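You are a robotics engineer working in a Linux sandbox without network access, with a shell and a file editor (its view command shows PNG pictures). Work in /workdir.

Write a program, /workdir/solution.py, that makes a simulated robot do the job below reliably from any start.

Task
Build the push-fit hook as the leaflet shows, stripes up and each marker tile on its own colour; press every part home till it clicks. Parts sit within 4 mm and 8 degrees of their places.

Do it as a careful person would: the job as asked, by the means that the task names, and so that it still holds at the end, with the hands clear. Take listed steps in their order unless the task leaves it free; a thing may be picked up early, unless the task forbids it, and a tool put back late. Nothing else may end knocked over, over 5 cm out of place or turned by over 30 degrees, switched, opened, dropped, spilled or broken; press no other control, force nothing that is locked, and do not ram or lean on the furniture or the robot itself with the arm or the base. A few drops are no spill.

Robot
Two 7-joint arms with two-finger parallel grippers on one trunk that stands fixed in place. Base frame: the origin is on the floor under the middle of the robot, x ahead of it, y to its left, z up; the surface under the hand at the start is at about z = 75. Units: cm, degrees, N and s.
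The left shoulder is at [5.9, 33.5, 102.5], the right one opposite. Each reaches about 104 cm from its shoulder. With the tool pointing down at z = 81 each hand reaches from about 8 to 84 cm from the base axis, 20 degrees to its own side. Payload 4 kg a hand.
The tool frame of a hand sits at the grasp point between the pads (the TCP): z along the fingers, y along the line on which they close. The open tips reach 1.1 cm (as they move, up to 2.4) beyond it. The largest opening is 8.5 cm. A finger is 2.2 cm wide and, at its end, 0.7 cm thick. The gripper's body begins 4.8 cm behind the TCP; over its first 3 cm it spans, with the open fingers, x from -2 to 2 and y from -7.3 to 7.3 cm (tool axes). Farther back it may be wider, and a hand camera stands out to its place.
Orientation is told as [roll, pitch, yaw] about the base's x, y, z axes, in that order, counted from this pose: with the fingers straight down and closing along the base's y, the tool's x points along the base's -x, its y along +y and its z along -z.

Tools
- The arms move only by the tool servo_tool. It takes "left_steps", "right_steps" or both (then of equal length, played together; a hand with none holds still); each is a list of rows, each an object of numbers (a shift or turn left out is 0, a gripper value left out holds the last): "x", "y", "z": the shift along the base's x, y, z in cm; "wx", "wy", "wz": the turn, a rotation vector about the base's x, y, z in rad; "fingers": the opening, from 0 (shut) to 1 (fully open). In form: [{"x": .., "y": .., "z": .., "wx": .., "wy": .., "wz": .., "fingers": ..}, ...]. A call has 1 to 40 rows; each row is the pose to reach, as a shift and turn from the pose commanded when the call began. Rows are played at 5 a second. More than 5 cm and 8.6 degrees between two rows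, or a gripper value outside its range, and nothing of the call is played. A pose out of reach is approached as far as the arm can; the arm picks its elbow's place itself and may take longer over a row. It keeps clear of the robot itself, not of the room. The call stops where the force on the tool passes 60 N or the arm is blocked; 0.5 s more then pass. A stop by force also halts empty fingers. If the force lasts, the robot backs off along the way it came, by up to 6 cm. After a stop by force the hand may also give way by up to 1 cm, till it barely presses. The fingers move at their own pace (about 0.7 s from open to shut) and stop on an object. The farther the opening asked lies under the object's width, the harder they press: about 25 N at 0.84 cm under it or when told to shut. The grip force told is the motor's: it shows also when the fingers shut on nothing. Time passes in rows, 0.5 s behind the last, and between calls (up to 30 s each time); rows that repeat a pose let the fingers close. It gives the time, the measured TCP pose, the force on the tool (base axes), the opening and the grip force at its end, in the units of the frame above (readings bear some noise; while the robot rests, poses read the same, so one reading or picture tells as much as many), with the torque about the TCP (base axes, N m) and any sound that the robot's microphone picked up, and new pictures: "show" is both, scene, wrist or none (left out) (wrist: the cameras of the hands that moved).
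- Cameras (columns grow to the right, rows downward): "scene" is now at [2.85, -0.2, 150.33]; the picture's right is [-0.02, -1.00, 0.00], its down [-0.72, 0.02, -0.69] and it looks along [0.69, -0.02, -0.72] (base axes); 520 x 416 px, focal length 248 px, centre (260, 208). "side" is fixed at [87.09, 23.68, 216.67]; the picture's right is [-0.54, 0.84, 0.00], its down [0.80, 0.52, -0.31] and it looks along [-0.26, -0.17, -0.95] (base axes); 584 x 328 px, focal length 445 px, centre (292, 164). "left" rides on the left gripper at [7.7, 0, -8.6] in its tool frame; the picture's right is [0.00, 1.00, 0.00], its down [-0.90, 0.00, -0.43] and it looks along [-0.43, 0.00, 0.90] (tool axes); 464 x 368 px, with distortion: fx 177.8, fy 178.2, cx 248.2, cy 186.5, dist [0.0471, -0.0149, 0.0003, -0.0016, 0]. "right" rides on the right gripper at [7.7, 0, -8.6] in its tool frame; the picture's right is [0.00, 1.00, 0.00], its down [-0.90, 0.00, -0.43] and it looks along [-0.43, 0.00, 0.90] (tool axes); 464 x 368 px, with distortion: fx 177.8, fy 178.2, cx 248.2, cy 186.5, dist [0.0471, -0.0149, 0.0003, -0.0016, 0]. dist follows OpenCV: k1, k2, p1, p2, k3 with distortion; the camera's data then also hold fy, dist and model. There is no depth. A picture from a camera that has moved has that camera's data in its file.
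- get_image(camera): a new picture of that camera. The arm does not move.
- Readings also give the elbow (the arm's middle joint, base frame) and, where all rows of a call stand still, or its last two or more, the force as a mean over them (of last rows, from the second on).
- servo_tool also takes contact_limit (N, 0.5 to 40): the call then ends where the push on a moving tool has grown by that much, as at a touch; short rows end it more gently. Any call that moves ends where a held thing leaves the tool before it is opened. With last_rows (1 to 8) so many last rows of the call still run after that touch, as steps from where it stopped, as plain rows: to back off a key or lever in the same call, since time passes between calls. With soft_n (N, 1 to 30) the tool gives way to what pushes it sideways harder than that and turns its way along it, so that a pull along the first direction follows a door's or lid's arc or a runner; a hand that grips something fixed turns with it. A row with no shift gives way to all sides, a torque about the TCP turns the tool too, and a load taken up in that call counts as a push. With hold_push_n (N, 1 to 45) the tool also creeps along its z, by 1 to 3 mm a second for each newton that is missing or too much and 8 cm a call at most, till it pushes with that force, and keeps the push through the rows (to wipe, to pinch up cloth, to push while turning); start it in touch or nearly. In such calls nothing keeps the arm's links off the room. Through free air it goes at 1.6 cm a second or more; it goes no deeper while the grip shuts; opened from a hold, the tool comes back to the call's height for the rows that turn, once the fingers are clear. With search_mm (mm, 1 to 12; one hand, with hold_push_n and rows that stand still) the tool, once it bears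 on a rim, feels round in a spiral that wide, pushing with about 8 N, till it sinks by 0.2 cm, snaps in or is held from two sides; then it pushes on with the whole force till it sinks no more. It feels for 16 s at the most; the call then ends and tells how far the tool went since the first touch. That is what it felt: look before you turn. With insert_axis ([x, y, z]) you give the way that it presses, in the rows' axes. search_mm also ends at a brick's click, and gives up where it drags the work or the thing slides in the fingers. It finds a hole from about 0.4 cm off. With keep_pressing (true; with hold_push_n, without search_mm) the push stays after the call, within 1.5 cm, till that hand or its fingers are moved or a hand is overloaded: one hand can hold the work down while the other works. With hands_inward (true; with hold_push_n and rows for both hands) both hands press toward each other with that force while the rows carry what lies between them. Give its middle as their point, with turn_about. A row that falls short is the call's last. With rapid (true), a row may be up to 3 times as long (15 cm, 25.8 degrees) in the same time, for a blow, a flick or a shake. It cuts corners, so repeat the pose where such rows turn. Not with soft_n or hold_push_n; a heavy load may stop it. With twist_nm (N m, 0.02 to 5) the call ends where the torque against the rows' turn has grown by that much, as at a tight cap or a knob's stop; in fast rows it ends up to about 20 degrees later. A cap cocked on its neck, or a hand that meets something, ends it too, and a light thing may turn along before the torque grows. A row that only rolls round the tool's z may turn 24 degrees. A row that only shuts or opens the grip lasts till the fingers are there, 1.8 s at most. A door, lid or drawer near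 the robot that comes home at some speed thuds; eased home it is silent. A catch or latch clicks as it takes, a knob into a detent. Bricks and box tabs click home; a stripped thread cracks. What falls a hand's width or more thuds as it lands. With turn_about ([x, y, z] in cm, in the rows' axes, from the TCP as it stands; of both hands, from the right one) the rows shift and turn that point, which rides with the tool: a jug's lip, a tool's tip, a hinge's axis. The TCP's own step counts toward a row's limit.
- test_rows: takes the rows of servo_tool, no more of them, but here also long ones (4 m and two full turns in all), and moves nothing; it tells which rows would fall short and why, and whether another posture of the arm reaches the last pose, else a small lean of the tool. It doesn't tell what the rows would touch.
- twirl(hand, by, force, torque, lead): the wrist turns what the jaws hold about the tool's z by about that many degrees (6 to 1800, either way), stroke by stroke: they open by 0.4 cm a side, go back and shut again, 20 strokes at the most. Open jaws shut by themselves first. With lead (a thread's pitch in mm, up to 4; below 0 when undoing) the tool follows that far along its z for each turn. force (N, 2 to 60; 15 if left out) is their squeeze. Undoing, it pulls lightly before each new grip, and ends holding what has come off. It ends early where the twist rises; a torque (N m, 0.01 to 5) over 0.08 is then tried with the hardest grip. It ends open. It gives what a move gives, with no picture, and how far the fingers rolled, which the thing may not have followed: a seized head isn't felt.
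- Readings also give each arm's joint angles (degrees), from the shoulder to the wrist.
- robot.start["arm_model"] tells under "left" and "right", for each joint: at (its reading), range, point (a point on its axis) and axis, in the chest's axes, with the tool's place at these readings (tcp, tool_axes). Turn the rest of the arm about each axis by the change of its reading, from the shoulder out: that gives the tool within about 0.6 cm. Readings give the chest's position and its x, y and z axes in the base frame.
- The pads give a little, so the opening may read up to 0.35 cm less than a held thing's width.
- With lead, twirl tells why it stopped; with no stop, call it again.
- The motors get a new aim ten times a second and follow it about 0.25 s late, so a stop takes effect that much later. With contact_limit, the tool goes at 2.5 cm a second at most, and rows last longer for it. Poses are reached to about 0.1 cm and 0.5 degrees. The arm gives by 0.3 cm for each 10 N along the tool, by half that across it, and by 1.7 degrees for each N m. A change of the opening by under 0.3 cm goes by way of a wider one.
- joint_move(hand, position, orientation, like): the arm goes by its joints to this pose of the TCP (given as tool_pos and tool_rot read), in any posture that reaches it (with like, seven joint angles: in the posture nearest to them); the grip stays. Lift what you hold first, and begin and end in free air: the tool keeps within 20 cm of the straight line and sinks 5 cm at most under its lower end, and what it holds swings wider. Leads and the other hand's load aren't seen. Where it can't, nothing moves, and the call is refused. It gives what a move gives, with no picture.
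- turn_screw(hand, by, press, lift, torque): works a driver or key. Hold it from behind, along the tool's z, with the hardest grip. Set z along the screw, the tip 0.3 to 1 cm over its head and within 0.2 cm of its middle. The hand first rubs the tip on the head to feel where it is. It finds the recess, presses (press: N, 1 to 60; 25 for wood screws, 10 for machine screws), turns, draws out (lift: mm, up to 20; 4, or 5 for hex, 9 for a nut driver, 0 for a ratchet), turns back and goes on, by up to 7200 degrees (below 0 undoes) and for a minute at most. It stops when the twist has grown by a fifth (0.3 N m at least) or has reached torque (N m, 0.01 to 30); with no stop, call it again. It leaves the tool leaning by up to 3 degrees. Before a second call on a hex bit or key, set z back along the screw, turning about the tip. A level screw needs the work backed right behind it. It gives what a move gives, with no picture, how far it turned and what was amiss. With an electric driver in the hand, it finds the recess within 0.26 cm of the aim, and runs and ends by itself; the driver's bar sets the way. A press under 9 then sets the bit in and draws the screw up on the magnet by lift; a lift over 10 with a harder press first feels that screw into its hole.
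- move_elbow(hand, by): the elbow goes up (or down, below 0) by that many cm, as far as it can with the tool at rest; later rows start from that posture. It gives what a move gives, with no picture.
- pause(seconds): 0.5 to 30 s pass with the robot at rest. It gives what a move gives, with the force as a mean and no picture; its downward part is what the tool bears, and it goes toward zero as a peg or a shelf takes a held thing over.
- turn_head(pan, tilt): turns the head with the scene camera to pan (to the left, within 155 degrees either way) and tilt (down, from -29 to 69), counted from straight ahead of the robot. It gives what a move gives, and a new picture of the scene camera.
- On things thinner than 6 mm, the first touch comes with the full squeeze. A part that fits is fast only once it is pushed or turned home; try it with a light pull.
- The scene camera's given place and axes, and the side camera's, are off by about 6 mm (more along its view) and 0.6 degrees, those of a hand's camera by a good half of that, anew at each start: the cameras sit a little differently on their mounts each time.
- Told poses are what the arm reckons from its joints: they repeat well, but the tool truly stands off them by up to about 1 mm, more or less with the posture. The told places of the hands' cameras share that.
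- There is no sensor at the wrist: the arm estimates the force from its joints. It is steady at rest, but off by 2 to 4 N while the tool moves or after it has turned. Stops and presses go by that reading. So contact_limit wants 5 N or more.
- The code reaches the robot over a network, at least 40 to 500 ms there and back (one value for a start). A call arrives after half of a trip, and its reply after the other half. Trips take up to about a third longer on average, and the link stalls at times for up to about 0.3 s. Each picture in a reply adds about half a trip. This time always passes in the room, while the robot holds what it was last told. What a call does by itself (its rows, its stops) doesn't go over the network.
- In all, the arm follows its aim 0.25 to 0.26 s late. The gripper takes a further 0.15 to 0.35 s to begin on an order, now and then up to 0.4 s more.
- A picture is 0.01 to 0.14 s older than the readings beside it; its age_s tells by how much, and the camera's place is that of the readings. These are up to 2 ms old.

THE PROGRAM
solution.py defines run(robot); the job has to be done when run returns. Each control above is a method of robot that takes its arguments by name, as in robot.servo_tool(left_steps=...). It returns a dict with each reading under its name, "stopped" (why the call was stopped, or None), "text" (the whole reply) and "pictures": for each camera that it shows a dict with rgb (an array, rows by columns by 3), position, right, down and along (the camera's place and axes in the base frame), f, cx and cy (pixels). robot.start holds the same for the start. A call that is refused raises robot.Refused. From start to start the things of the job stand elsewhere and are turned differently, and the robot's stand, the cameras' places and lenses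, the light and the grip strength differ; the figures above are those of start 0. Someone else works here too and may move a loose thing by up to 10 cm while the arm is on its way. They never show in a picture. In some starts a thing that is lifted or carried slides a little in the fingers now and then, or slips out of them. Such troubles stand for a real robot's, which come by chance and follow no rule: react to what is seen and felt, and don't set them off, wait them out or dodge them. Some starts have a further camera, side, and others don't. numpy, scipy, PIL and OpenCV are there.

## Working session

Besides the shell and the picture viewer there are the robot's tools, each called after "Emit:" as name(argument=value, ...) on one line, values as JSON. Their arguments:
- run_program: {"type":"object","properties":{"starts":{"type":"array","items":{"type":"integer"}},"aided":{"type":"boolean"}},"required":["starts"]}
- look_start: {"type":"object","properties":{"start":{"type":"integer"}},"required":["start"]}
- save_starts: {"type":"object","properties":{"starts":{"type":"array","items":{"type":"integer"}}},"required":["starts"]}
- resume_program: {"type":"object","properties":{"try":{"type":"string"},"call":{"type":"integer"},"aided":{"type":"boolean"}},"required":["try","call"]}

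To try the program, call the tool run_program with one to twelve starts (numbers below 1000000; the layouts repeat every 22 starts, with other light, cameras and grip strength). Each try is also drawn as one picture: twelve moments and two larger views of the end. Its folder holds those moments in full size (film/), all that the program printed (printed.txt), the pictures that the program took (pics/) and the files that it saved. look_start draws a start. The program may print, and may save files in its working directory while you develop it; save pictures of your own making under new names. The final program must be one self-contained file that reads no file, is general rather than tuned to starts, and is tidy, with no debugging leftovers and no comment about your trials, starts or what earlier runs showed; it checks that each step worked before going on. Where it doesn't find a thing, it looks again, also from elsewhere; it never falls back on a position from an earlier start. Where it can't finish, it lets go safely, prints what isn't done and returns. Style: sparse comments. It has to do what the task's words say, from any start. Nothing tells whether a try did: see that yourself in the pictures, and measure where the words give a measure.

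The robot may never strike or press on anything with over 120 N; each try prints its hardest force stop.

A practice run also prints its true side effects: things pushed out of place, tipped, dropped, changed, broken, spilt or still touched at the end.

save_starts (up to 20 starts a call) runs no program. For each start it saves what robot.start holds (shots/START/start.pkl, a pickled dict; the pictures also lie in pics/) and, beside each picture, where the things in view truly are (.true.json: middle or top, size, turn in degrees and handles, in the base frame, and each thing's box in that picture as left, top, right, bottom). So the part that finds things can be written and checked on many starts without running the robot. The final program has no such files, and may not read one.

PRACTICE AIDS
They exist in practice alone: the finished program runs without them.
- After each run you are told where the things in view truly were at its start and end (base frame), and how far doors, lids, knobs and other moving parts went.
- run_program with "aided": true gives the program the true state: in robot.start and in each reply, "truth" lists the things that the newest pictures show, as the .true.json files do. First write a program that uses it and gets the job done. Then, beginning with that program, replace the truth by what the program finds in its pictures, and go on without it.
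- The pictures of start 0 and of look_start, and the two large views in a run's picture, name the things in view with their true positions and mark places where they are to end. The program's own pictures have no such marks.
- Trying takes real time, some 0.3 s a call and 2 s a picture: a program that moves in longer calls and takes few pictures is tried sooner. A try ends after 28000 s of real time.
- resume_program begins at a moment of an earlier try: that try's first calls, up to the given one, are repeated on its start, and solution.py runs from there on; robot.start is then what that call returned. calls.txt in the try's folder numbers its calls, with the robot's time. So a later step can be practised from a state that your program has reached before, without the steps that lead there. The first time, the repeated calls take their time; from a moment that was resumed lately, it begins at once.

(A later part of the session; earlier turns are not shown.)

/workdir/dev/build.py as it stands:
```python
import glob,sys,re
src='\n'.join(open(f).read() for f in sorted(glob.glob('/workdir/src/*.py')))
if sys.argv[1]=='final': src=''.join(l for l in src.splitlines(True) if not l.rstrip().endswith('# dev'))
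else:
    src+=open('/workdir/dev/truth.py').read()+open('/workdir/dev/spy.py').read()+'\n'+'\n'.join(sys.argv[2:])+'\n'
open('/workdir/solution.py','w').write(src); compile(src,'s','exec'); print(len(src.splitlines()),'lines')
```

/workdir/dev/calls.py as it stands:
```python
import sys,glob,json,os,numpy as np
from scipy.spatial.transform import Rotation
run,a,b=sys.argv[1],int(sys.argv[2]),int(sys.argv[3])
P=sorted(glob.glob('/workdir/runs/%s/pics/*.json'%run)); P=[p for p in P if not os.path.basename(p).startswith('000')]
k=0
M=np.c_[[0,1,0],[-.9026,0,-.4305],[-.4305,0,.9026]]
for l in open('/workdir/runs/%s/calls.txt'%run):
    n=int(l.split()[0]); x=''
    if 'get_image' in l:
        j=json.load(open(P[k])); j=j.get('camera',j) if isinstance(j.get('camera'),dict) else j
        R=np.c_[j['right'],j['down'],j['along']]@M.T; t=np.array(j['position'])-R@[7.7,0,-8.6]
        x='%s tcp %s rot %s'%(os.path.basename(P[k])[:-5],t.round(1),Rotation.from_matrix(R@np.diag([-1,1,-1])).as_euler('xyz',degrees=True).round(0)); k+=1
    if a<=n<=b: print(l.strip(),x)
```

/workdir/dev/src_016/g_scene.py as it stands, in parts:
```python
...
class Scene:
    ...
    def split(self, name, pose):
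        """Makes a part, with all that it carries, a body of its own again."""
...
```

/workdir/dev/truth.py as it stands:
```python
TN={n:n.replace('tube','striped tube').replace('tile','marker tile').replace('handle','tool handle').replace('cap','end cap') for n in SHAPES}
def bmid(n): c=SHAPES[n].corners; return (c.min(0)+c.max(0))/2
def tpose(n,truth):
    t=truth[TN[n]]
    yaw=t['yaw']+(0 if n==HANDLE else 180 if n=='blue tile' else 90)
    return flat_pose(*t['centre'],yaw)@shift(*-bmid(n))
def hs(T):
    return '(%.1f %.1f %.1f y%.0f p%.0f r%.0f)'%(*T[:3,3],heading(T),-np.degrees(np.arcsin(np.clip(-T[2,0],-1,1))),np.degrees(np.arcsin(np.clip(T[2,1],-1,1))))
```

```bash
cd /workdir && python dev/calls.py 016_start106 176 300 | grep -v "servo_tool $" | cut -c1-90; python dev/calls.py 016_start106 176 300 | awk '{printf "%s:%s:%s ",$1,$2,substr($4,1,1)}'; cat > solution.py <<'E'
def run(robot):
    print(robot.start["text"][:1500])
E
```

```text
177 300.0 s get_image 205_left tcp [62.5 26.3 86. ] rot [  0.   0. 180.]
179 302.0 s get_image 207_left tcp [53.5 31.4 85.9] rot [  0.  -0. 180.]
180 305.3 s joint_move 
182 306.9 s get_image 211_right tcp [ 58.1 -23.7  86. ] rot [  0.   0. 180.]
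184 308.9 s get_image 213_right tcp [ 58.1 -33.7  86. ] rot [  -0.   -0. -180.]
186 311.6 s get_image 215_right tcp [ 49.2 -28.8  86. ] rot [  -0.   -0. -180.]
188 316.5 s get_image 217_right tcp [ 57.7 -23.7  86. ] rot [  -0.   -0. -180.]
190 318.5 s get_image 219_right tcp [ 57.6 -33.7  85.9] rot [  0.   0. 180.]
192 320.4 s get_image 221_right tcp [ 48.7 -28.6  86. ] rot [   0.   -0. -180.]
194 325.4 s joint_move 
195 326.3 s joint_move 
197 331.8 s joint_move 
199 334.0 s get_image 229_left tcp [ 55.9 -28.   82.7] rot [  0.  45. 161.]
204 345.6 s joint_move 
211 362.1 s joint_move 
212 371.3 s joint_move 
214 375.6 s joint_move 
217 378.6 s get_image 250_left tcp [ 48.1  24.  102. ] rot [ -0. -12.  -0.]
218 378.9 s get_image 251_right tcp [ 48.1 -24.  101.9] rot [ -0. -12.   0.]
220 381.1 s get_image 253_left tcp [ 48.1  11.9 101.9] rot [  0. -12.  -0.]
221 381.4 s get_image 255_right tcp [ 48.  -12.1 102. ] rot [ -0. -12.  -0.]
223 385.4 s get_image 257_left tcp [ 52.1  14.  102. ] rot [-0. -0. 90.]
224 385.7 s get_image 258_right tcp [ 52.1 -14.1 102. ] rot [  0.  -0. -90.]
226 388.7 s get_image 260_left tcp [ 52.  42. 102.] rot [-0.  0. 90.]
227 389.0 s get_image 261_right tcp [ 52.  -42.1 102. ] rot [ -0.   0. -90.]
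229 391.6 s get_image 263_left tcp [ 56.   60.  101.9] rot [  0.   0. 110.]
230 391.9 s get_image 264_right tcp [ 56.1 -60.  101.9] rot [  -0.   -0. -110.]
232 394.5 s get_image 266_left tcp [ 36.1  55.9 102. ] rot [  0.  -0. 130.]
233 394.8 s get_image 267_right tcp [ 36. -56. 102.] rot [   0.   -0. -130.]
235 397.8 s get_image 269_left tcp [ 38.1  29.9 102. ] rot [  0.  -0. 160.]
236 398.1 s get_image 270_right tcp [ 38. -30. 102.] rot [  -0.    0. -160.]
238 400.7 s get_image 272_left tcp [ 52.  14. 102.] rot [ -0.  -0. 160.]
239 400.9 s get_image 273_right tcp [ 52.  -14.1 101.9] rot [  -0.    0. -160.]
240 406.8 s joint_move 
242 409.1 s get_image 277_left tcp [62.5 36.4 85.9] rot [  -0.    0. -180.]
244 411.1 s get_image 279_left tcp [62.5 26.3 86. ] rot [  0.  -0. 180.]
246 413.0 s get_image 281_left tcp [53.4 31.4 86. ] rot [  0.  -0. 180.]
247 415.6 s joint_move 
249 417.1 s get_image 284_right tcp [ 59.1 -23.   85.9] rot [  0.  -0. 180.]
251 419.1 s get_image 286_right tcp [ 59.2 -33.1  86. ] rot [  -0.    0. -180.]
253 421.1 s get_image 288_right tcp [ 50.2 -28.   86.1] rot [  -0.    0. -180.]
255 425.9 s get_image 290_right tcp [ 59.5 -23.2  86. ] rot [  -0.   -0. -180.]
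257 427.9 s get_image 292_right tcp [ 59.4 -33.3  86. ] rot [   0.   -0. -180.]
259 429.9 s get_image 295_right tcp [ 50.6 -28.1  86.1] rot [   0.   -0. -180.]
261 436.7 s joint_move 
263 438.9 s get_image 299_right tcp [ 60.  -27.4  83. ] rot [   0.  -18. -122.]
268 448.6 s get_image 304_right tcp [ 65.6 -29.7  85.2] rot [  -0.   30. -120.]
274 459.4 s get_image 311_right tcp [ 61.7 -26.5  86. ] rot [  -0.   -0. -120.]
276 461.6 s get_image 313_right tcp [ 70.3 -31.5  85.9] rot [  -0.   -0. -120.]
278 463.6 s get_image 315_right tcp [ 61.5 -36.9  86. ] rot [  -0.    0. -120.]
280 473.8 s joint_move 
282 476.0 s get_image 319_right tcp [ 39.1 -39.   82.7] rot [ -0.  -0. 112.]
287 487.9 s get_image 325_right tcp [61.1  1.5 84.7] rot [   0.    0. -100.]
293 501.9 s joint_move 
295 504.8 s get_image 334_left tcp [62.6 31.3 83.1] rot [ -0.  -0. 172.]
300 514.9 s get_image 339_left tcp [59.1 -9.3 83.3] rot [  -0.    0. -100.]
176:299.9:s 177:300.0:g 178:301.8:s 179:302.0:g 180:305.3:j 181:306.7:s 182:306.9:g 183:308.7:s 184:308.9:g 185:311.4:s 186:311.6:g 187:316.3:s 188:316.5:g 189:318.3:s 190:318.5:g 191:320.2:s 192:320.4:g 193:323.3:s 194:325.4:j 195:326.3:j 196:327.6:s 197:331.8:j 198:333.9:s 199:334.0:g 200:337.0:s 201:338.7:s 202:340.5:s 203:344.5:s 204:345.6:j 205:346.9:s 206:351.2:s 207:352.6:s 208:354.1:s 209:355.5:s 210:356.5:s 211:362.1:j 212:371.3:j 213:372.4:s 214:375.6:j 215:376.7:s 216:378.5:s 217:378.6:g 218:378.9:g 219:380.9:s 220:381.1:g 221:381.4:g 222:385.2:s 223:385.4:g 224:385.7:g 225:388.5:s 226:388.7:g 227:389.0:g 228:391.4:s 229:391.6:g 230:391.9:g 231:394.3:s 232:394.5:g 233:394.8:g 234:397.6:s 235:397.8:g 236:398.1:g 237:400.5:s 238:400.7:g 239:400.9:g 240:406.8:j 241:408.9:s 242:409.1:g 243:410.9:s 244:411.1:g 245:412.8:s 246:413.0:g 247:415.6:j 248:416.9:s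 249:417.1:g 250:418.9:s 251:419.1:g 252:420.9:s 253:421.1:g 254:425.8:s 255:425.9:g 256:427.7:s 257:427.9:g 258:429.7:s 259:429.9:g 260:432.9:s 261:436.7:j 262:438.7:s 263:438.9:g 264:441.9:s 265:443.6:s 266:445.6:s 267:448.5:s 268:448.6:g 269:449.9:s 270:453.9:s 271:455.6:s 272:457.1:s 273:459.2:s 274:459.4:g 275:461.4:s 276:461.6:g 277:463.4:s 278:463.6:g 279:466.5:s 280:473.8:j 281:475.8:s 282:476.0:g 283:479.0:s 284:480.7:s 285:482.6:s 286:487.7:s 287:487.9:g 288:489.2:s 289:493.1:s 290:494.6:s 291:496.1:s 292:498.0:s 293:501.9:j 294:504.6:s 295:504.8:g 296:507.8:s 297:509.4:s 298:511.2:s 299:514.7:s 300:514.9:g 
```

Emit:
resume_program(try="016_start106", call=136)

```text
start 106: the program ran to its end; ended at 239 s after 0 calls; force stops 0; side effects: hook tile blue is still touched; picture: runs/018_start106/film.png
truly, at the start (base frame, cm): tool handle middle [39.3, -39.4, 76.4], turned -68.0 degrees; orange striped tube middle [62.5, 31.5, 76.8], turned -98.0 degrees; red tee middle [63.0, -40.4, 77.5], turned -90.0 degrees; purple striped tube middle [62.6, 25.0, 76.8], turned -98.0 degrees; green elbow middle [63.1, -52.5, 77.5], turned -90.0 degrees; teal striped tube middle [62.7, 18.5, 76.8], turned -98.0 degrees; blue tee middle [53.5, -40.4, 77.5], turned -90.0 degrees; black elbow middle [53.6, -52.5, 76.8], turned -90.0 degrees; yellow striped tube middle [50.8, 20.1, 76.8], turned -98.0 degrees; orange tip middle [51.2, 26.5, 76.8], turned -98.0 degrees; grey end cap middle [50.9, 33.0, 76.8], turned -98.0 degrees; red marker tile middle [41.7, -8.2, 76.2], turned -137.0 degrees; green marker tile middle [44.1, -17.3, 76.2], turned 2.0 degrees; blue marker tile middle [45.1, -27.5, 76.2], turned 71.0 degrees; fittings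 tray middle [56.0, -47.0, 75.9], turned -90.0 degrees; tube tray middle [57.1, 25.7, 75.6], turned -98.0 degrees
truly, at the end (base frame, cm): tool handle middle [39.3, -39.4, 76.4], turned -68.0 degrees; orange striped tube middle [62.5, 31.5, 76.8], turned -98.0 degrees; red tee middle [63.0, -40.4, 77.5], turned -90.0 degrees; purple striped tube middle [62.6, 25.0, 76.8], turned -98.0 degrees; green elbow middle [63.1, -52.5, 77.5], turned -90.0 degrees; teal striped tube middle [62.7, 18.5, 76.8], turned -98.0 degrees; blue tee middle [53.5, -40.4, 77.5], turned -90.0 degrees; black elbow middle [53.6, -52.5, 76.8], turned -90.0 degrees; yellow striped tube middle [50.8, 20.1, 76.8], turned -98.0 degrees; orange tip middle [51.2, 26.5, 76.8], turned -98.0 degrees; grey end cap middle [50.9, 33.0, 76.8], turned -98.0 degrees; red marker tile middle [41.4, -4.0, 76.2], turned -150.0 degrees; green marker tile middle [49.5, -5.5, 76.2], turned 0.0 degrees; blue marker tile middle [58.3, -28.9, 80.1], turned 71.0 degrees; fittings tray middle [56.0, -47.0, 75.9], turned -90.0 degrees; push-fit hook leaflet middle [85.7, -14.8, 88.3], turned -86.0 degrees
truly, parts that move: table scale tare button slides from 0 (shut) to 2 (open) mm: -0 at the start, -0 to -0 on the way, -0 at the end
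clock: 239.1
left_tool_pos: [57.39, -28.37, 82.12]
left_tool_rot: [-5.7, -12.4, -17.8]
left_wrist_force: [-0.9, 1.3, -0.3]
left_wrist_torque: [-0.15, -0.26, -0.05]
left_gripper_width: 2.81
left_gripper_force: 38.4
left_joint angles: [50.3, 81.9, -29.5, 2.6, 31.4, 82.4, 146.9]
left_elbow: [33.1, 1.42, 108.7]
left hand out of reach, approached as far as the arm can: row 5 (row 5: joint 4 at its end (1 is at the shoulder); short by 0.5 cm and 3.0 degrees)
right_tool_pos: [44.01, -46.03, 92.01]
right_tool_rot: [-0.1, 0.3, -79.9]
right_wrist_force: [4.5, 0.7, 1.8]
right_wrist_torque: [-0.05, 0.74, 0.11]
right_gripper_width: 8.51
right_gripper_force: 0.0
right_joint angles: [-54.0, 29.8, -50.2, 104.5, 26.4, 58.4, 93.3]
right_elbow: [17.4, -50.0, 139.21]
left joints allow a turn about the tool's z of: [30.0, -320.0]
chest position: [0.01, -0.01, 102.48]
chest axes: [[1.0, 0.0, 0.0], [0.0, 1.0, 0.0], [0.0, 0.0, 1.0]]
head pan, tilt: [-5.9, 59.5]
```

```bash
cd /workdir && python dev/build.py final; python dev/calls.py 016_start101 25 800 | grep "get_image" | sed 's/get_image//; s/ \+/ /g' | awk 'NR<=62 || $1>600' | cut -c1-90
```

```text
1881 lines
25 42.9 s 031_right tcp [ 61.5 -32.6 87. ] rot [ 5. -17. -36.]
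29 55.5 s 036_right tcp [ 41.6 -50.4 85.9] rot [ 0. -0. -30.]
31 57.7 s 039_right tcp [ 46.6 -41.8 86. ] rot [ 0. -0. -30.]
33 59.9 s 041_right tcp [ 51.9 -50.8 86. ] rot [ 0. -0. -30.]
35 76.0 s 044_left tcp [61.9 45.6 85.9] rot [-0. 0. 60.]
37 78.3 s 046_left tcp [53.3 50.6 86. ] rot [-0. 0. 60.]
39 80.5 s 048_left tcp [62.1 55.9 85.9] rot [-0. -0. 60.]
43 102.1 s 054_left tcp [54.8 14.3 82.7] rot [ 0. 0. 134.]
59 143.5 s 074_left tcp [ 48.1 23.9 102. ] rot [ 0. -12. 0.]
60 144.0 s 075_right tcp [ 48.1 -24.1 102. ] rot [ -0. -12. 0.]
62 146.4 s 077_left tcp [ 48.1 12. 102. ] rot [ -0. -12. 0.]
63 146.8 s 078_right tcp [ 48. -12. 102.] rot [ -0. -12. 0.]
65 151.1 s 081_left tcp [ 52.1 14. 102. ] rot [-0. -0. 90.]
66 151.5 s 082_right tcp [ 52.1 -14.2 102.1] rot [ 0. -0. -90.]
68 154.8 s 084_left tcp [ 52.1 42. 101.9] rot [-0. -0. 90.]
69 155.3 s 085_right tcp [ 52.1 -42.1 102. ] rot [ 0. 0. -90.]
72 162.6 s 089_left tcp [71.5 49.8 86. ] rot [ -0. 0. 150.]
74 164.8 s 091_left tcp [66.5 41.1 85.9] rot [ -0. 0. 150.]
76 167.1 s 093_left tcp [61.1 49.9 85.9] rot [ 0. -0. 150.]
78 171.2 s 096_left tcp [69. 45.3 83.1] rot [ -0. 0. 167.]
83 182.3 s 102_left tcp [68.9 3.1 83.3] rot [ 0. -0. -92.]
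91 196.8 s 111_left tcp [69.5 17. 82.6] rot [ 0. 0. -92.]
98 220.5 s 120_left tcp [ 48.1 24. 101.9] rot [ -0. -12. -0.]
99 220.9 s 121_right tcp [ 48.2 -24. 102. ] rot [ -0. -12. -0.]
101 223.3 s 123_left tcp [ 48. 11.9 102. ] rot [ 0. -12. 0.]
102 223.8 s 124_right tcp [ 48. -12.1 102. ] rot [ -0. -12. 0.]
104 228.0 s 126_left tcp [ 52.1 13.9 101.9] rot [-0. -0. 90.]
105 228.5 s 127_right tcp [ 52.1 -14.2 102.1] rot [ 0. 0. -90.]
107 231.8 s 130_left tcp [ 52. 41.9 101.9] rot [-0. 0. 90.]
108 232.2 s 131_right tcp [ 52.1 -42.1 102. ] rot [ 0. 0. -90.]
110 235.1 s 133_left tcp [ 56. 59.9 101.9] rot [ 0. 0. 110.]
111 235.5 s 134_right tcp [ 56.2 -60.1 102. ] rot [ -0. 0. -110.]
113 238.3 s 136_left tcp [ 36.1 55.9 102. ] rot [ -0. 0. 130.]
114 238.8 s 137_right tcp [ 36. -56. 102.] rot [ 0. -0. -130.]
116 242.0 s 140_left tcp [ 38.1 29.9 101.9] rot [ 0. 0. 160.]
117 242.5 s 141_right tcp [ 38.1 -30.2 102. ] rot [ -0. -0. -160.]
119 245.3 s 143_left tcp [ 52.1 13.9 101.9] rot [ 0. 0. 160.]
120 245.8 s 144_right tcp [ 52. -14.1 102. ] rot [ 0. 0. -160.]
123 252.4 s 147_left tcp [71.4 7.4 86. ] rot [ -0. 15. 150.]
125 254.6 s 149_left tcp [66.5 -1.3 85.9] rot [ -0. 15. 150.]
127 256.7 s 152_left tcp [65.4 5. 85.9] rot [ 0. 15. 150.]
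132 266.4 s 157_left tcp [69.4 19.6 86. ] rot [ -0. 0. -180.]
134 268.7 s 160_left tcp [69.4 9.4 85.9] rot [ 1. 0. -180.]
136 271.1 s 162_left tcp [60.4 14.6 86. ] rot [ -0. -0. -180.]
138 290.7 s 165_left tcp [60.8 24.4 85.8] rot [ -0. 0. -180.]
140 293.0 s 167_left tcp [60.7 14.4 85.9] rot [ 0. 0. -180.]
142 295.2 s 169_left tcp [51.8 19.4 85.9] rot [ 0. 0. -180.]
146 302.9 s 173_left tcp [44.4 1.4 86. ] rot [ 0. 0. 150.]
148 305.1 s 175_left tcp [39.3 -7.5 86. ] rot [ 0. 0. 150.]
150 307.4 s 178_left tcp [34.1 1.5 85.9] rot [ -0. 0. 150.]
152 312.2 s 180_left tcp [41.6 -3.1 83. ] rot [ 0. 0. 146.]
157 320.7 s 185_left tcp [41.5 7.4 81.4] rot [ -0. 0. 150.]
165 336.6 s 194_left tcp [60.7 19. 82.6] rot [ 0. 0. 94.]
170 344.9 s 200_left tcp [59.1 16.3 81. ] rot [-0. 0. 90.]
178 359.2 s 208_left tcp [69. 3.2 82.6] rot [-0. -0. 88.]
183 368.1 s 214_left tcp [59.1 5.5 82.9] rot [-0. 0. 90.]
191 390.2 s 223_left tcp [59.1 20.4 82.6] rot [ 0. 0. -90.]
196 403.8 s 228_right tcp [59. 3.3 82.6] rot [-0. 0. 90.]
199 409.1 s 232_right tcp [59.1 3.1 77.8] rot [ 0. 0. 90.]
207 420.6 s 240_left tcp [59.1 20.3 82.7] rot [ 0. -0. -90.]
213 435.9 s 247_right tcp [ 68. -25.7 83.1] rot [ 0. 0. 179.]
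218 446.9 s 252_right tcp [59.2 -2. 84.7] rot [ 0. -0. -90.]
601 1210.8 s 654_right tcp [ 52.2 -14.1 102. ] rot [ 0. -0. -90.]
603 1214.0 s 656_left tcp [ 52.1 42. 101.9] rot [ 0. 0. 90.]
604 1214.5 s 657_right tcp [ 52. -42.1 102. ] rot [ 0. -0. -90.]
607 1220.3 s 660_right tcp [ 57.4 -17.6 88.7] rot [ 0. -0. -30.]
609 1222.6 s 662_right tcp [62.5 -8.9 88.7] rot [ 0. -0. -30.]
611 1225.0 s 664_right tcp [ 67.7 -17.8 88.8] rot [ 0. -0. -30.]
615 1240.1 s 668_right tcp [ 55. -23.8 86. ] rot [ -1. -0. -30.]
617 1242.5 s 670_right tcp [ 60. -15.2 86. ] rot [ 0. -0. -30.]
619 1244.8 s 672_right tcp [ 65.3 -24.1 86. ] rot [ 0. -0. -30.]
621 1248.3 s 675_right tcp [ 54.9 -23.8 86. ] rot [ 0. -0. -30.]
623 1250.6 s 677_right tcp [ 60. -15.1 86. ] rot [ -0. 0. -30.]
625 1252.8 s 679_right tcp [ 65.3 -23.9 85.9] rot [ 0. -0. -30.]
629 1266.9 s 683_right tcp [ 57.6 -19.5 83. ] rot [ 0. -0. -124.]
634 1277.0 s 688_right tcp [49.6 5.5 85.7] rot [ -0. -0. -135.]
640 1288.0 s 694_right tcp [45.3 7.9 86. ] rot [ 0. 0. -120.]
642 1290.2 s 696_right tcp [53.9 2.9 85.9] rot [ 0. 0. -120.]
644 1292.4 s 698_right tcp [45.1 -2.3 86.1] rot [ 0. -0. -120.]
649 1311.4 s 703_left tcp [48.6 4.4 83. ] rot [ 0. -30. 45.]
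654 1323.2 s 709_left tcp [ 69.6 -13.4 85.5] rot [-1. 60. 90.]
663 1343.3 s 718_right tcp [ 67.1 -10.8 86. ] rot [ -0. 0. -150.]
665 1345.6 s 720_right tcp [ 72. -19.4 85.9] rot [ 0. -0. -150.]
667 1347.8 s 722_right tcp [ 61.8 -19.6 85.9] rot [ 0. 0. -150.]
669 1352.8 s 724_right tcp [ 69.5 -15.3 83.1] rot [ -0. 0. 180.]
674 1361.6 s 729_right tcp [ 69.5 -15.1 83.2] rot [ -0. 0. 180.]
680 1371.6 s 735_right tcp [ 69.5 -10.1 85.9] rot [ 0. 0. -180.]
682 1373.9 s 737_right tcp [ 69.6 -20.1 85.9] rot [ 0. 0. -180.]
684 1376.1 s 739_right tcp [ 60.6 -15.1 86. ] rot [ 0. 0. 180.]
686 1380.2 s 741_right tcp [ 69.7 -15.1 83. ] rot [ 0. 0. -179.]
692 1392.3 s 748_right tcp [ 59.8 -11.9 84.2] rot [-0. -0. 93.]
703 1409.8 s 759_right tcp [44.3 11.6 86.1] rot [ -0. -0. 150.]
705 1412.2 s 761_right tcp [39.3 3.1 86. ] rot [ -0. 0. 150.]
707 1414.5 s 763_right tcp [33.8 11.8 86. ] rot [ 0. 0. 150.]
709 1418.6 s 765_right tcp [41.8 7.2 83.1] rot [ 0. 0. 149.]
715 1429.4 s 771_right tcp [58.1 0.6 84.2] rot [ 0. 0. -178.]
727 1451.5 s 783_left tcp [63.2 13.8 86. ] rot [-0. -0. 60.]
729 1453.8 s 785_left tcp [54.6 18.8 86. ] rot [-0. -0. 60.]
731 1456.0 s 787_left tcp [63.4 24.1 85.9] rot [-0. 0. 60.]
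735 1462.1 s 792_left tcp [62. -3.4 85.9] rot [ 0. 0. 30.]
737 1464.4 s 794_left tcp [57. 5.2 86. ] rot [-0. 0. 30.]
739 1466.6 s 796_left tcp [67.3 5.4 85.9] rot [-0. 0. 30.]
744 1478.5 s 801_right tcp [54.5 -8.8 86. ] rot [ -0. 0. -120.]
746 1480.8 s 803_right tcp [ 63.3 -13.7 86. ] rot [ -0. 0. -120.]
748 1483.2 s 805_right tcp [ 54.4 -19. 86. ] rot [ 0. 0. -120.]
752 1488.9 s 809_right tcp [ 40.2 -12.7 85.9] rot [ -0. -0. -90.]
754 1491.1 s 811_right tcp [ 50.2 -12.8 86. ] rot [ 0. 0. -90.]
756 1493.4 s 813_right tcp [ 45.2 -21.6 86. ] rot [ 0. -0. -90.]
759 1498.9 s 816_left tcp [63.6 21.5 85.9] rot [ 0. 0. 90.]
761 1501.1 s 818_left tcp [53.6 21.5 86. ] rot [-0. -0. 90.]
763 1503.3 s 820_left tcp [58.6 30.5 85.9] rot [ 0. 0. 90.]
```

View /workdir/runs/016_start101/film.png

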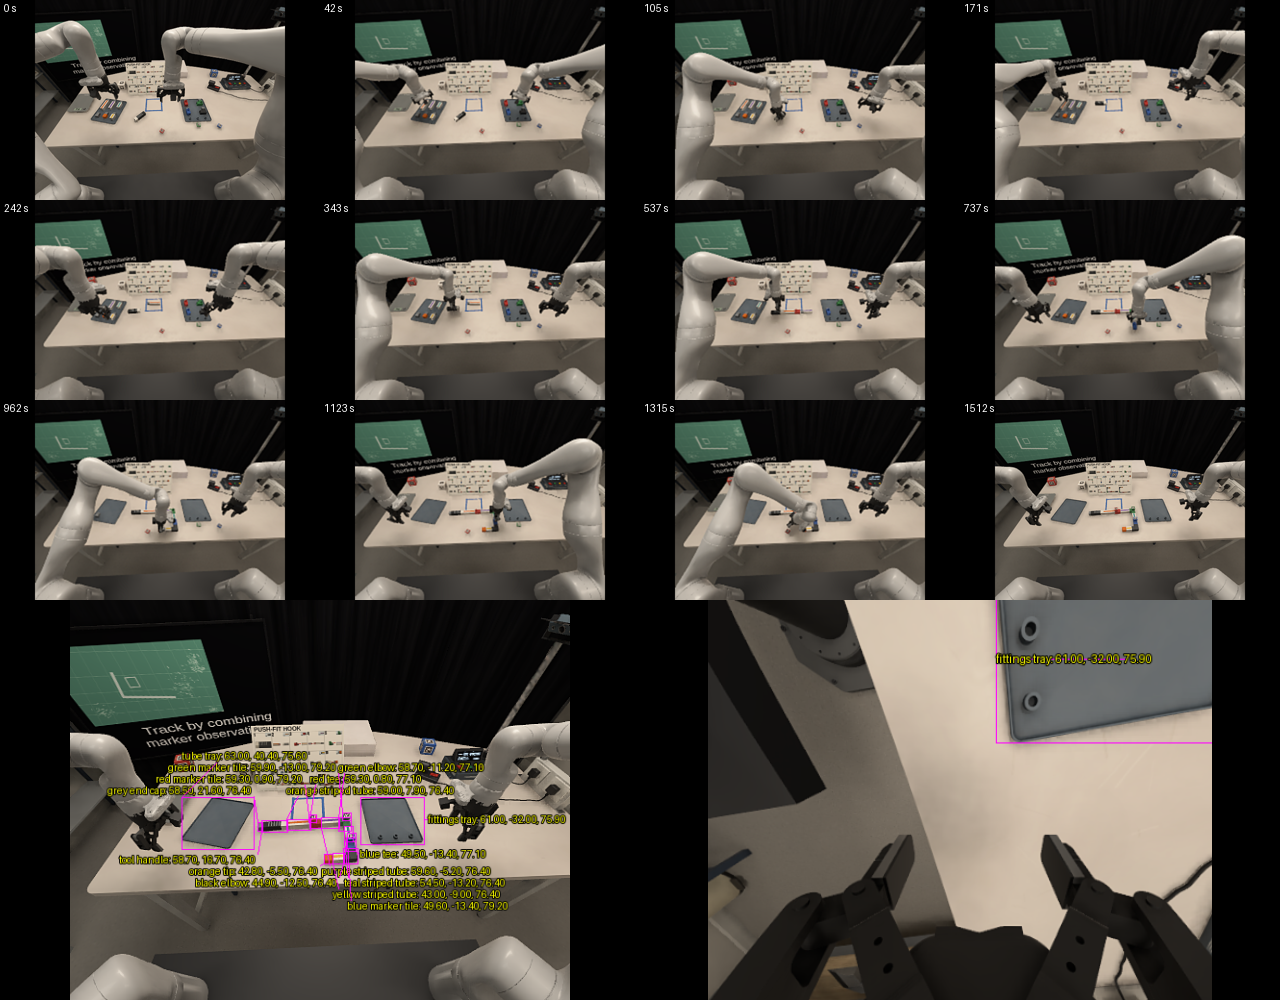

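```bash
cd /workdir && python dev/calls.py 016_start101 545 598 | sed 's/get_image//; s/ \+/ /g' | cut -c1-90
```

```text
545 1110.3 s servo_tool 
546 1112.3 s servo_tool 
547 1115.5 s servo_tool 
548 1116.7 s servo_tool 
549 1117.0 s 600_right tcp [ 49.3 -12.3 84.3] rot [-0. 0. 92.]
550 1118.7 s servo_tool 
551 1119.9 s servo_tool 
552 1121.1 s servo_tool 
553 1123.3 s servo_tool 
554 1124.9 s servo_tool 
555 1126.5 s servo_tool 
556 1128.1 s servo_tool 
557 1129.5 s servo_tool 
558 1131.8 s joint_move 
559 1133.6 s servo_tool 
560 1133.9 s 612_right tcp [ 50.6 -30.8 85.9] rot [-0. 0. 90.]
561 1135.9 s servo_tool 
562 1136.2 s 614_right tcp [ 40.6 -30.9 86. ] rot [-0. 0. 90.]
563 1138.1 s servo_tool 
564 1138.4 s 616_right tcp [ 45.6 -21.9 85.9] rot [-0. 0. 90.]
565 1141.0 s servo_tool 
566 1146.5 s joint_move 
567 1148.1 s servo_tool 
568 1148.4 s 620_right tcp [ 45.5 -30.8 83.1] rot [ -0. 0. 172.]
569 1151.5 s servo_tool 
570 1153.7 s servo_tool 
571 1155.7 s servo_tool 
572 1159.7 s servo_tool 
573 1160.8 s servo_tool 
574 1161.2 s 626_right tcp [ 59.7 -14.4 84.3] rot [ -0. -0. -89.]
575 1162.8 s servo_tool 
576 1164.0 s servo_tool 
577 1165.2 s servo_tool 
578 1167.8 s servo_tool 
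579 1169.7 s servo_tool 
580 1170.9 s servo_tool 
581 1172.9 s servo_tool 
582 1174.5 s servo_tool 
583 1177.3 s servo_tool 
584 1181.1 s servo_tool 
585 1182.3 s servo_tool 
586 1184.1 s servo_tool 
587 1186.1 s servo_tool 
588 1187.5 s servo_tool 
589 1190.8 s joint_move 
590 1192.0 s servo_tool 
591 1199.3 s joint_move 
592 1200.5 s servo_tool 
593 1202.5 s servo_tool 
594 1202.8 s 647_left tcp [ 48. 24. 101.9] rot [ -0. -12. 0.]
595 1203.2 s 648_right tcp [ 48.2 -24.1 101.9] rot [ 0. -12. -0.]
596 1205.3 s servo_tool 
597 1205.6 s 650_left tcp [ 48.1 11.9 101.9] rot [ -0. -12. 0.]
598 1206.1 s 651_right tcp [ 48.1 -12.1 102. ] rot [ -0. -12. 1.]
```

```bash
cd /workdir && python - <<'E'
import cv2,numpy as np
ims=[cv2.imread('runs/016_start101/pics/%s_right.png'%n)[110:330,130:370] for n in ('600','620','626','748')]
cv2.imwrite('tmp/a.png',cv2.resize(np.hstack(ims),None,fx=2,fy=2,interpolation=cv2.INTER_CUBIC))
E
cat > solution.py <<'E'
def run(robot):
    print([l for l in robot.start["text"].split("\n") if not l.startswith(("left","chest","head"))])
    robot.get_image(camera="right")
E
```

```text
(no output)
```

View /workdir/tmp/a.png

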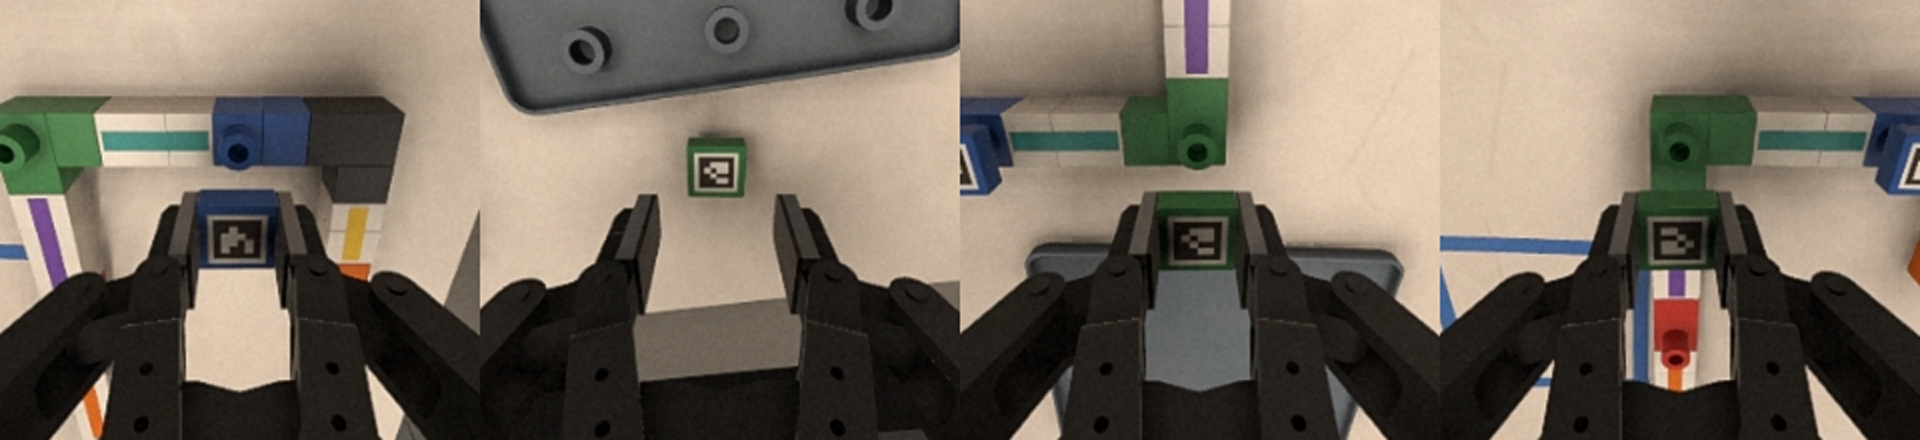

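Emit:
resume_program(try="016_start101", call=578)

```text
start 101: the program ran to its end; ended at 1168 s after 1 calls; force stops 0; side effects: hook tile green is still touched; picture: runs/019_start101/film.png
truly, at the start (base frame, cm): tool handle middle [55.0, 14.1, 76.4], turned -46.0 degrees; orange striped tube middle [68.9, 45.5, 76.8], turned -104.0 degrees; red tee middle [68.0, -25.4, 77.5], turned -90.0 degrees; purple striped tube middle [68.4, 39.1, 76.8], turned -104.0 degrees; green elbow middle [68.1, -37.5, 77.5], turned -90.0 degrees; teal striped tube middle [67.9, 32.6, 76.8], turned -104.0 degrees; blue tee middle [58.5, -25.4, 77.5], turned -90.0 degrees; black elbow middle [58.6, -37.5, 76.8], turned -90.0 degrees; yellow striped tube middle [56.1, 35.4, 76.8], turned -104.0 degrees; orange tip middle [57.2, 41.8, 76.8], turned -104.0 degrees; grey end cap middle [57.6, 48.3, 76.8], turned -104.0 degrees; red marker tile middle [41.5, -2.9, 76.2], turned -34.0 degrees; green marker tile middle [45.3, -30.7, 76.2], turned -99.0 degrees; blue marker tile middle [43.9, -46.0, 76.2], turned -45.0 degrees; tube tray middle [63.0, 40.4, 75.6], turned -104.0 degrees; fittings tray middle [61.0, -32.0, 75.9], turned -90.0 degrees
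truly, at the end (base frame, cm): tool handle middle [58.6, 16.6, 76.4], turned 92.0 degrees; orange striped tube middle [58.9, 7.8, 76.4], turned 2.0 degrees; red tee middle [59.1, 0.8, 77.1], turned 2.0 degrees; purple striped tube middle [59.3, -5.3, 76.4], turned 2.0 degrees; green elbow middle [58.4, -11.3, 77.1], turned 2.0 degrees; teal striped tube middle [54.2, -13.2, 76.4], turned -88.0 degrees; blue tee middle [49.1, -13.4, 77.1], turned -88.0 degrees; black elbow middle [44.6, -12.5, 76.4], turned -88.0 degrees; yellow striped tube middle [42.7, -9.0, 76.4], turned -178.0 degrees; orange tip middle [42.6, -5.5, 76.4], turned -179.0 degrees; grey end cap middle [58.5, 21.5, 76.4], turned -178.0 degrees; red marker tile middle [41.5, 7.4, 76.2], turned -31.0 degrees; green marker tile middle [59.6, -12.8, 80.4], turned 2.0 degrees; blue marker tile middle [49.2, -13.4, 79.2], turned -88.0 degrees; fittings tray middle [61.0, -32.0, 75.9], turned -90.0 degrees; tube tray middle [63.0, 40.4, 75.6], turned -104.0 degrees
truly, parts that move: table scale tare button slides from 0 (shut) to 2 (open) mm: -0 at the start, -0 to -0 on the way, -0 at the end
['clock: 1167.8', 'right_tool_pos: [59.64, -12.7, 82.33]', 'right_tool_rot: [0.4, -0.4, -88.1]', 'right_wrist_force: [0.5, -0.2, 1.4]', 'right_wrist_torque: [0.08, 0.08, 0.07]', 'right_gripper_width: 2.79', 'right_gripper_force: 22.6', 'right_joint angles: [-5.4, 61.9, -58.8, 74.8, 53.4, 71.5, 36.5]', 'right_elbow: [42.62, -37.29, 122.81]', "right joints allow a turn about the tool's z of: [280.0, -140.0]", "stopped in row 8 (right hand): the force on the tool changed by as much as was asked; the commanded pose now lies on the row's line, as far along as the tool got"]
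```

Emit:
resume_program(try="016_start101", call=579)

```text
start 101: the program ran to its end; ended at 1170 s after 1 calls; force stops 0; side effects: hook tile green is still touched; picture: runs/020_start101/film.png
truly, at the start (base frame, cm): tool handle middle [55.0, 14.1, 76.4], turned -46.0 degrees; orange striped tube middle [68.9, 45.5, 76.8], turned -104.0 degrees; red tee middle [68.0, -25.4, 77.5], turned -90.0 degrees; purple striped tube middle [68.4, 39.1, 76.8], turned -104.0 degrees; green elbow middle [68.1, -37.5, 77.5], turned -90.0 degrees; teal striped tube middle [67.9, 32.6, 76.8], turned -104.0 degrees; blue tee middle [58.5, -25.4, 77.5], turned -90.0 degrees; black elbow middle [58.6, -37.5, 76.8], turned -90.0 degrees; yellow striped tube middle [56.1, 35.4, 76.8], turned -104.0 degrees; orange tip middle [57.2, 41.8, 76.8], turned -104.0 degrees; grey end cap middle [57.6, 48.3, 76.8], turned -104.0 degrees; red marker tile middle [41.5, -2.9, 76.2], turned -34.0 degrees; green marker tile middle [45.3, -30.7, 76.2], turned -99.0 degrees; blue marker tile middle [43.9, -46.0, 76.2], turned -45.0 degrees; tube tray middle [63.0, 40.4, 75.6], turned -104.0 degrees; fittings tray middle [61.0, -32.0, 75.9], turned -90.0 degrees
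truly, at the end (base frame, cm): tool handle middle [58.6, 16.6, 76.4], turned 92.0 degrees; orange striped tube middle [58.9, 7.8, 76.4], turned 2.0 degrees; red tee middle [59.1, 0.8, 77.1], turned 2.0 degrees; purple striped tube middle [59.3, -5.3, 76.4], turned 2.0 degrees; green elbow middle [58.4, -11.3, 77.1], turned 2.0 degrees; teal striped tube middle [54.2, -13.2, 76.4], turned -88.0 degrees; blue tee middle [49.2, -13.4, 77.1], turned -88.0 degrees; black elbow middle [44.6, -12.5, 76.4], turned -88.0 degrees; yellow striped tube middle [42.7, -9.0, 76.4], turned -178.0 degrees; orange tip middle [42.6, -5.5, 76.4], turned -179.0 degrees; grey end cap middle [58.5, 21.5, 76.4], turned -178.0 degrees; red marker tile middle [41.5, 7.4, 76.2], turned -31.0 degrees; green marker tile middle [59.6, -12.8, 80.4], turned 2.0 degrees; blue marker tile middle [49.3, -13.4, 79.2], turned -88.0 degrees; fittings tray middle [61.0, -32.0, 75.9], turned -90.0 degrees; tube tray middle [63.0, 40.4, 75.6], turned -104.0 degrees
['clock: 1169.7', 'right_tool_pos: [59.67, -12.69, 82.32]', 'right_tool_rot: [0.4, -0.4, -88.2]', 'right_wrist_force: [-0.6, -0.2, 0.6]', 'right_wrist_torque: [0.03, -0.05, 0.02]', 'right_gripper_width: 2.79', 'right_gripper_force: 22.6', 'right_joint angles: [-5.3, 61.8, -58.5, 74.7, 53.1, 71.4, 36.7]', 'right_elbow: [42.62, -37.19, 122.81]', "right joints allow a turn about the tool's z of: [280.0, -140.0]", "stopped in row 5 (right hand): the force on the tool changed by as much as was asked; the commanded pose now lies on the row's line, as far along as the tool got"]
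```

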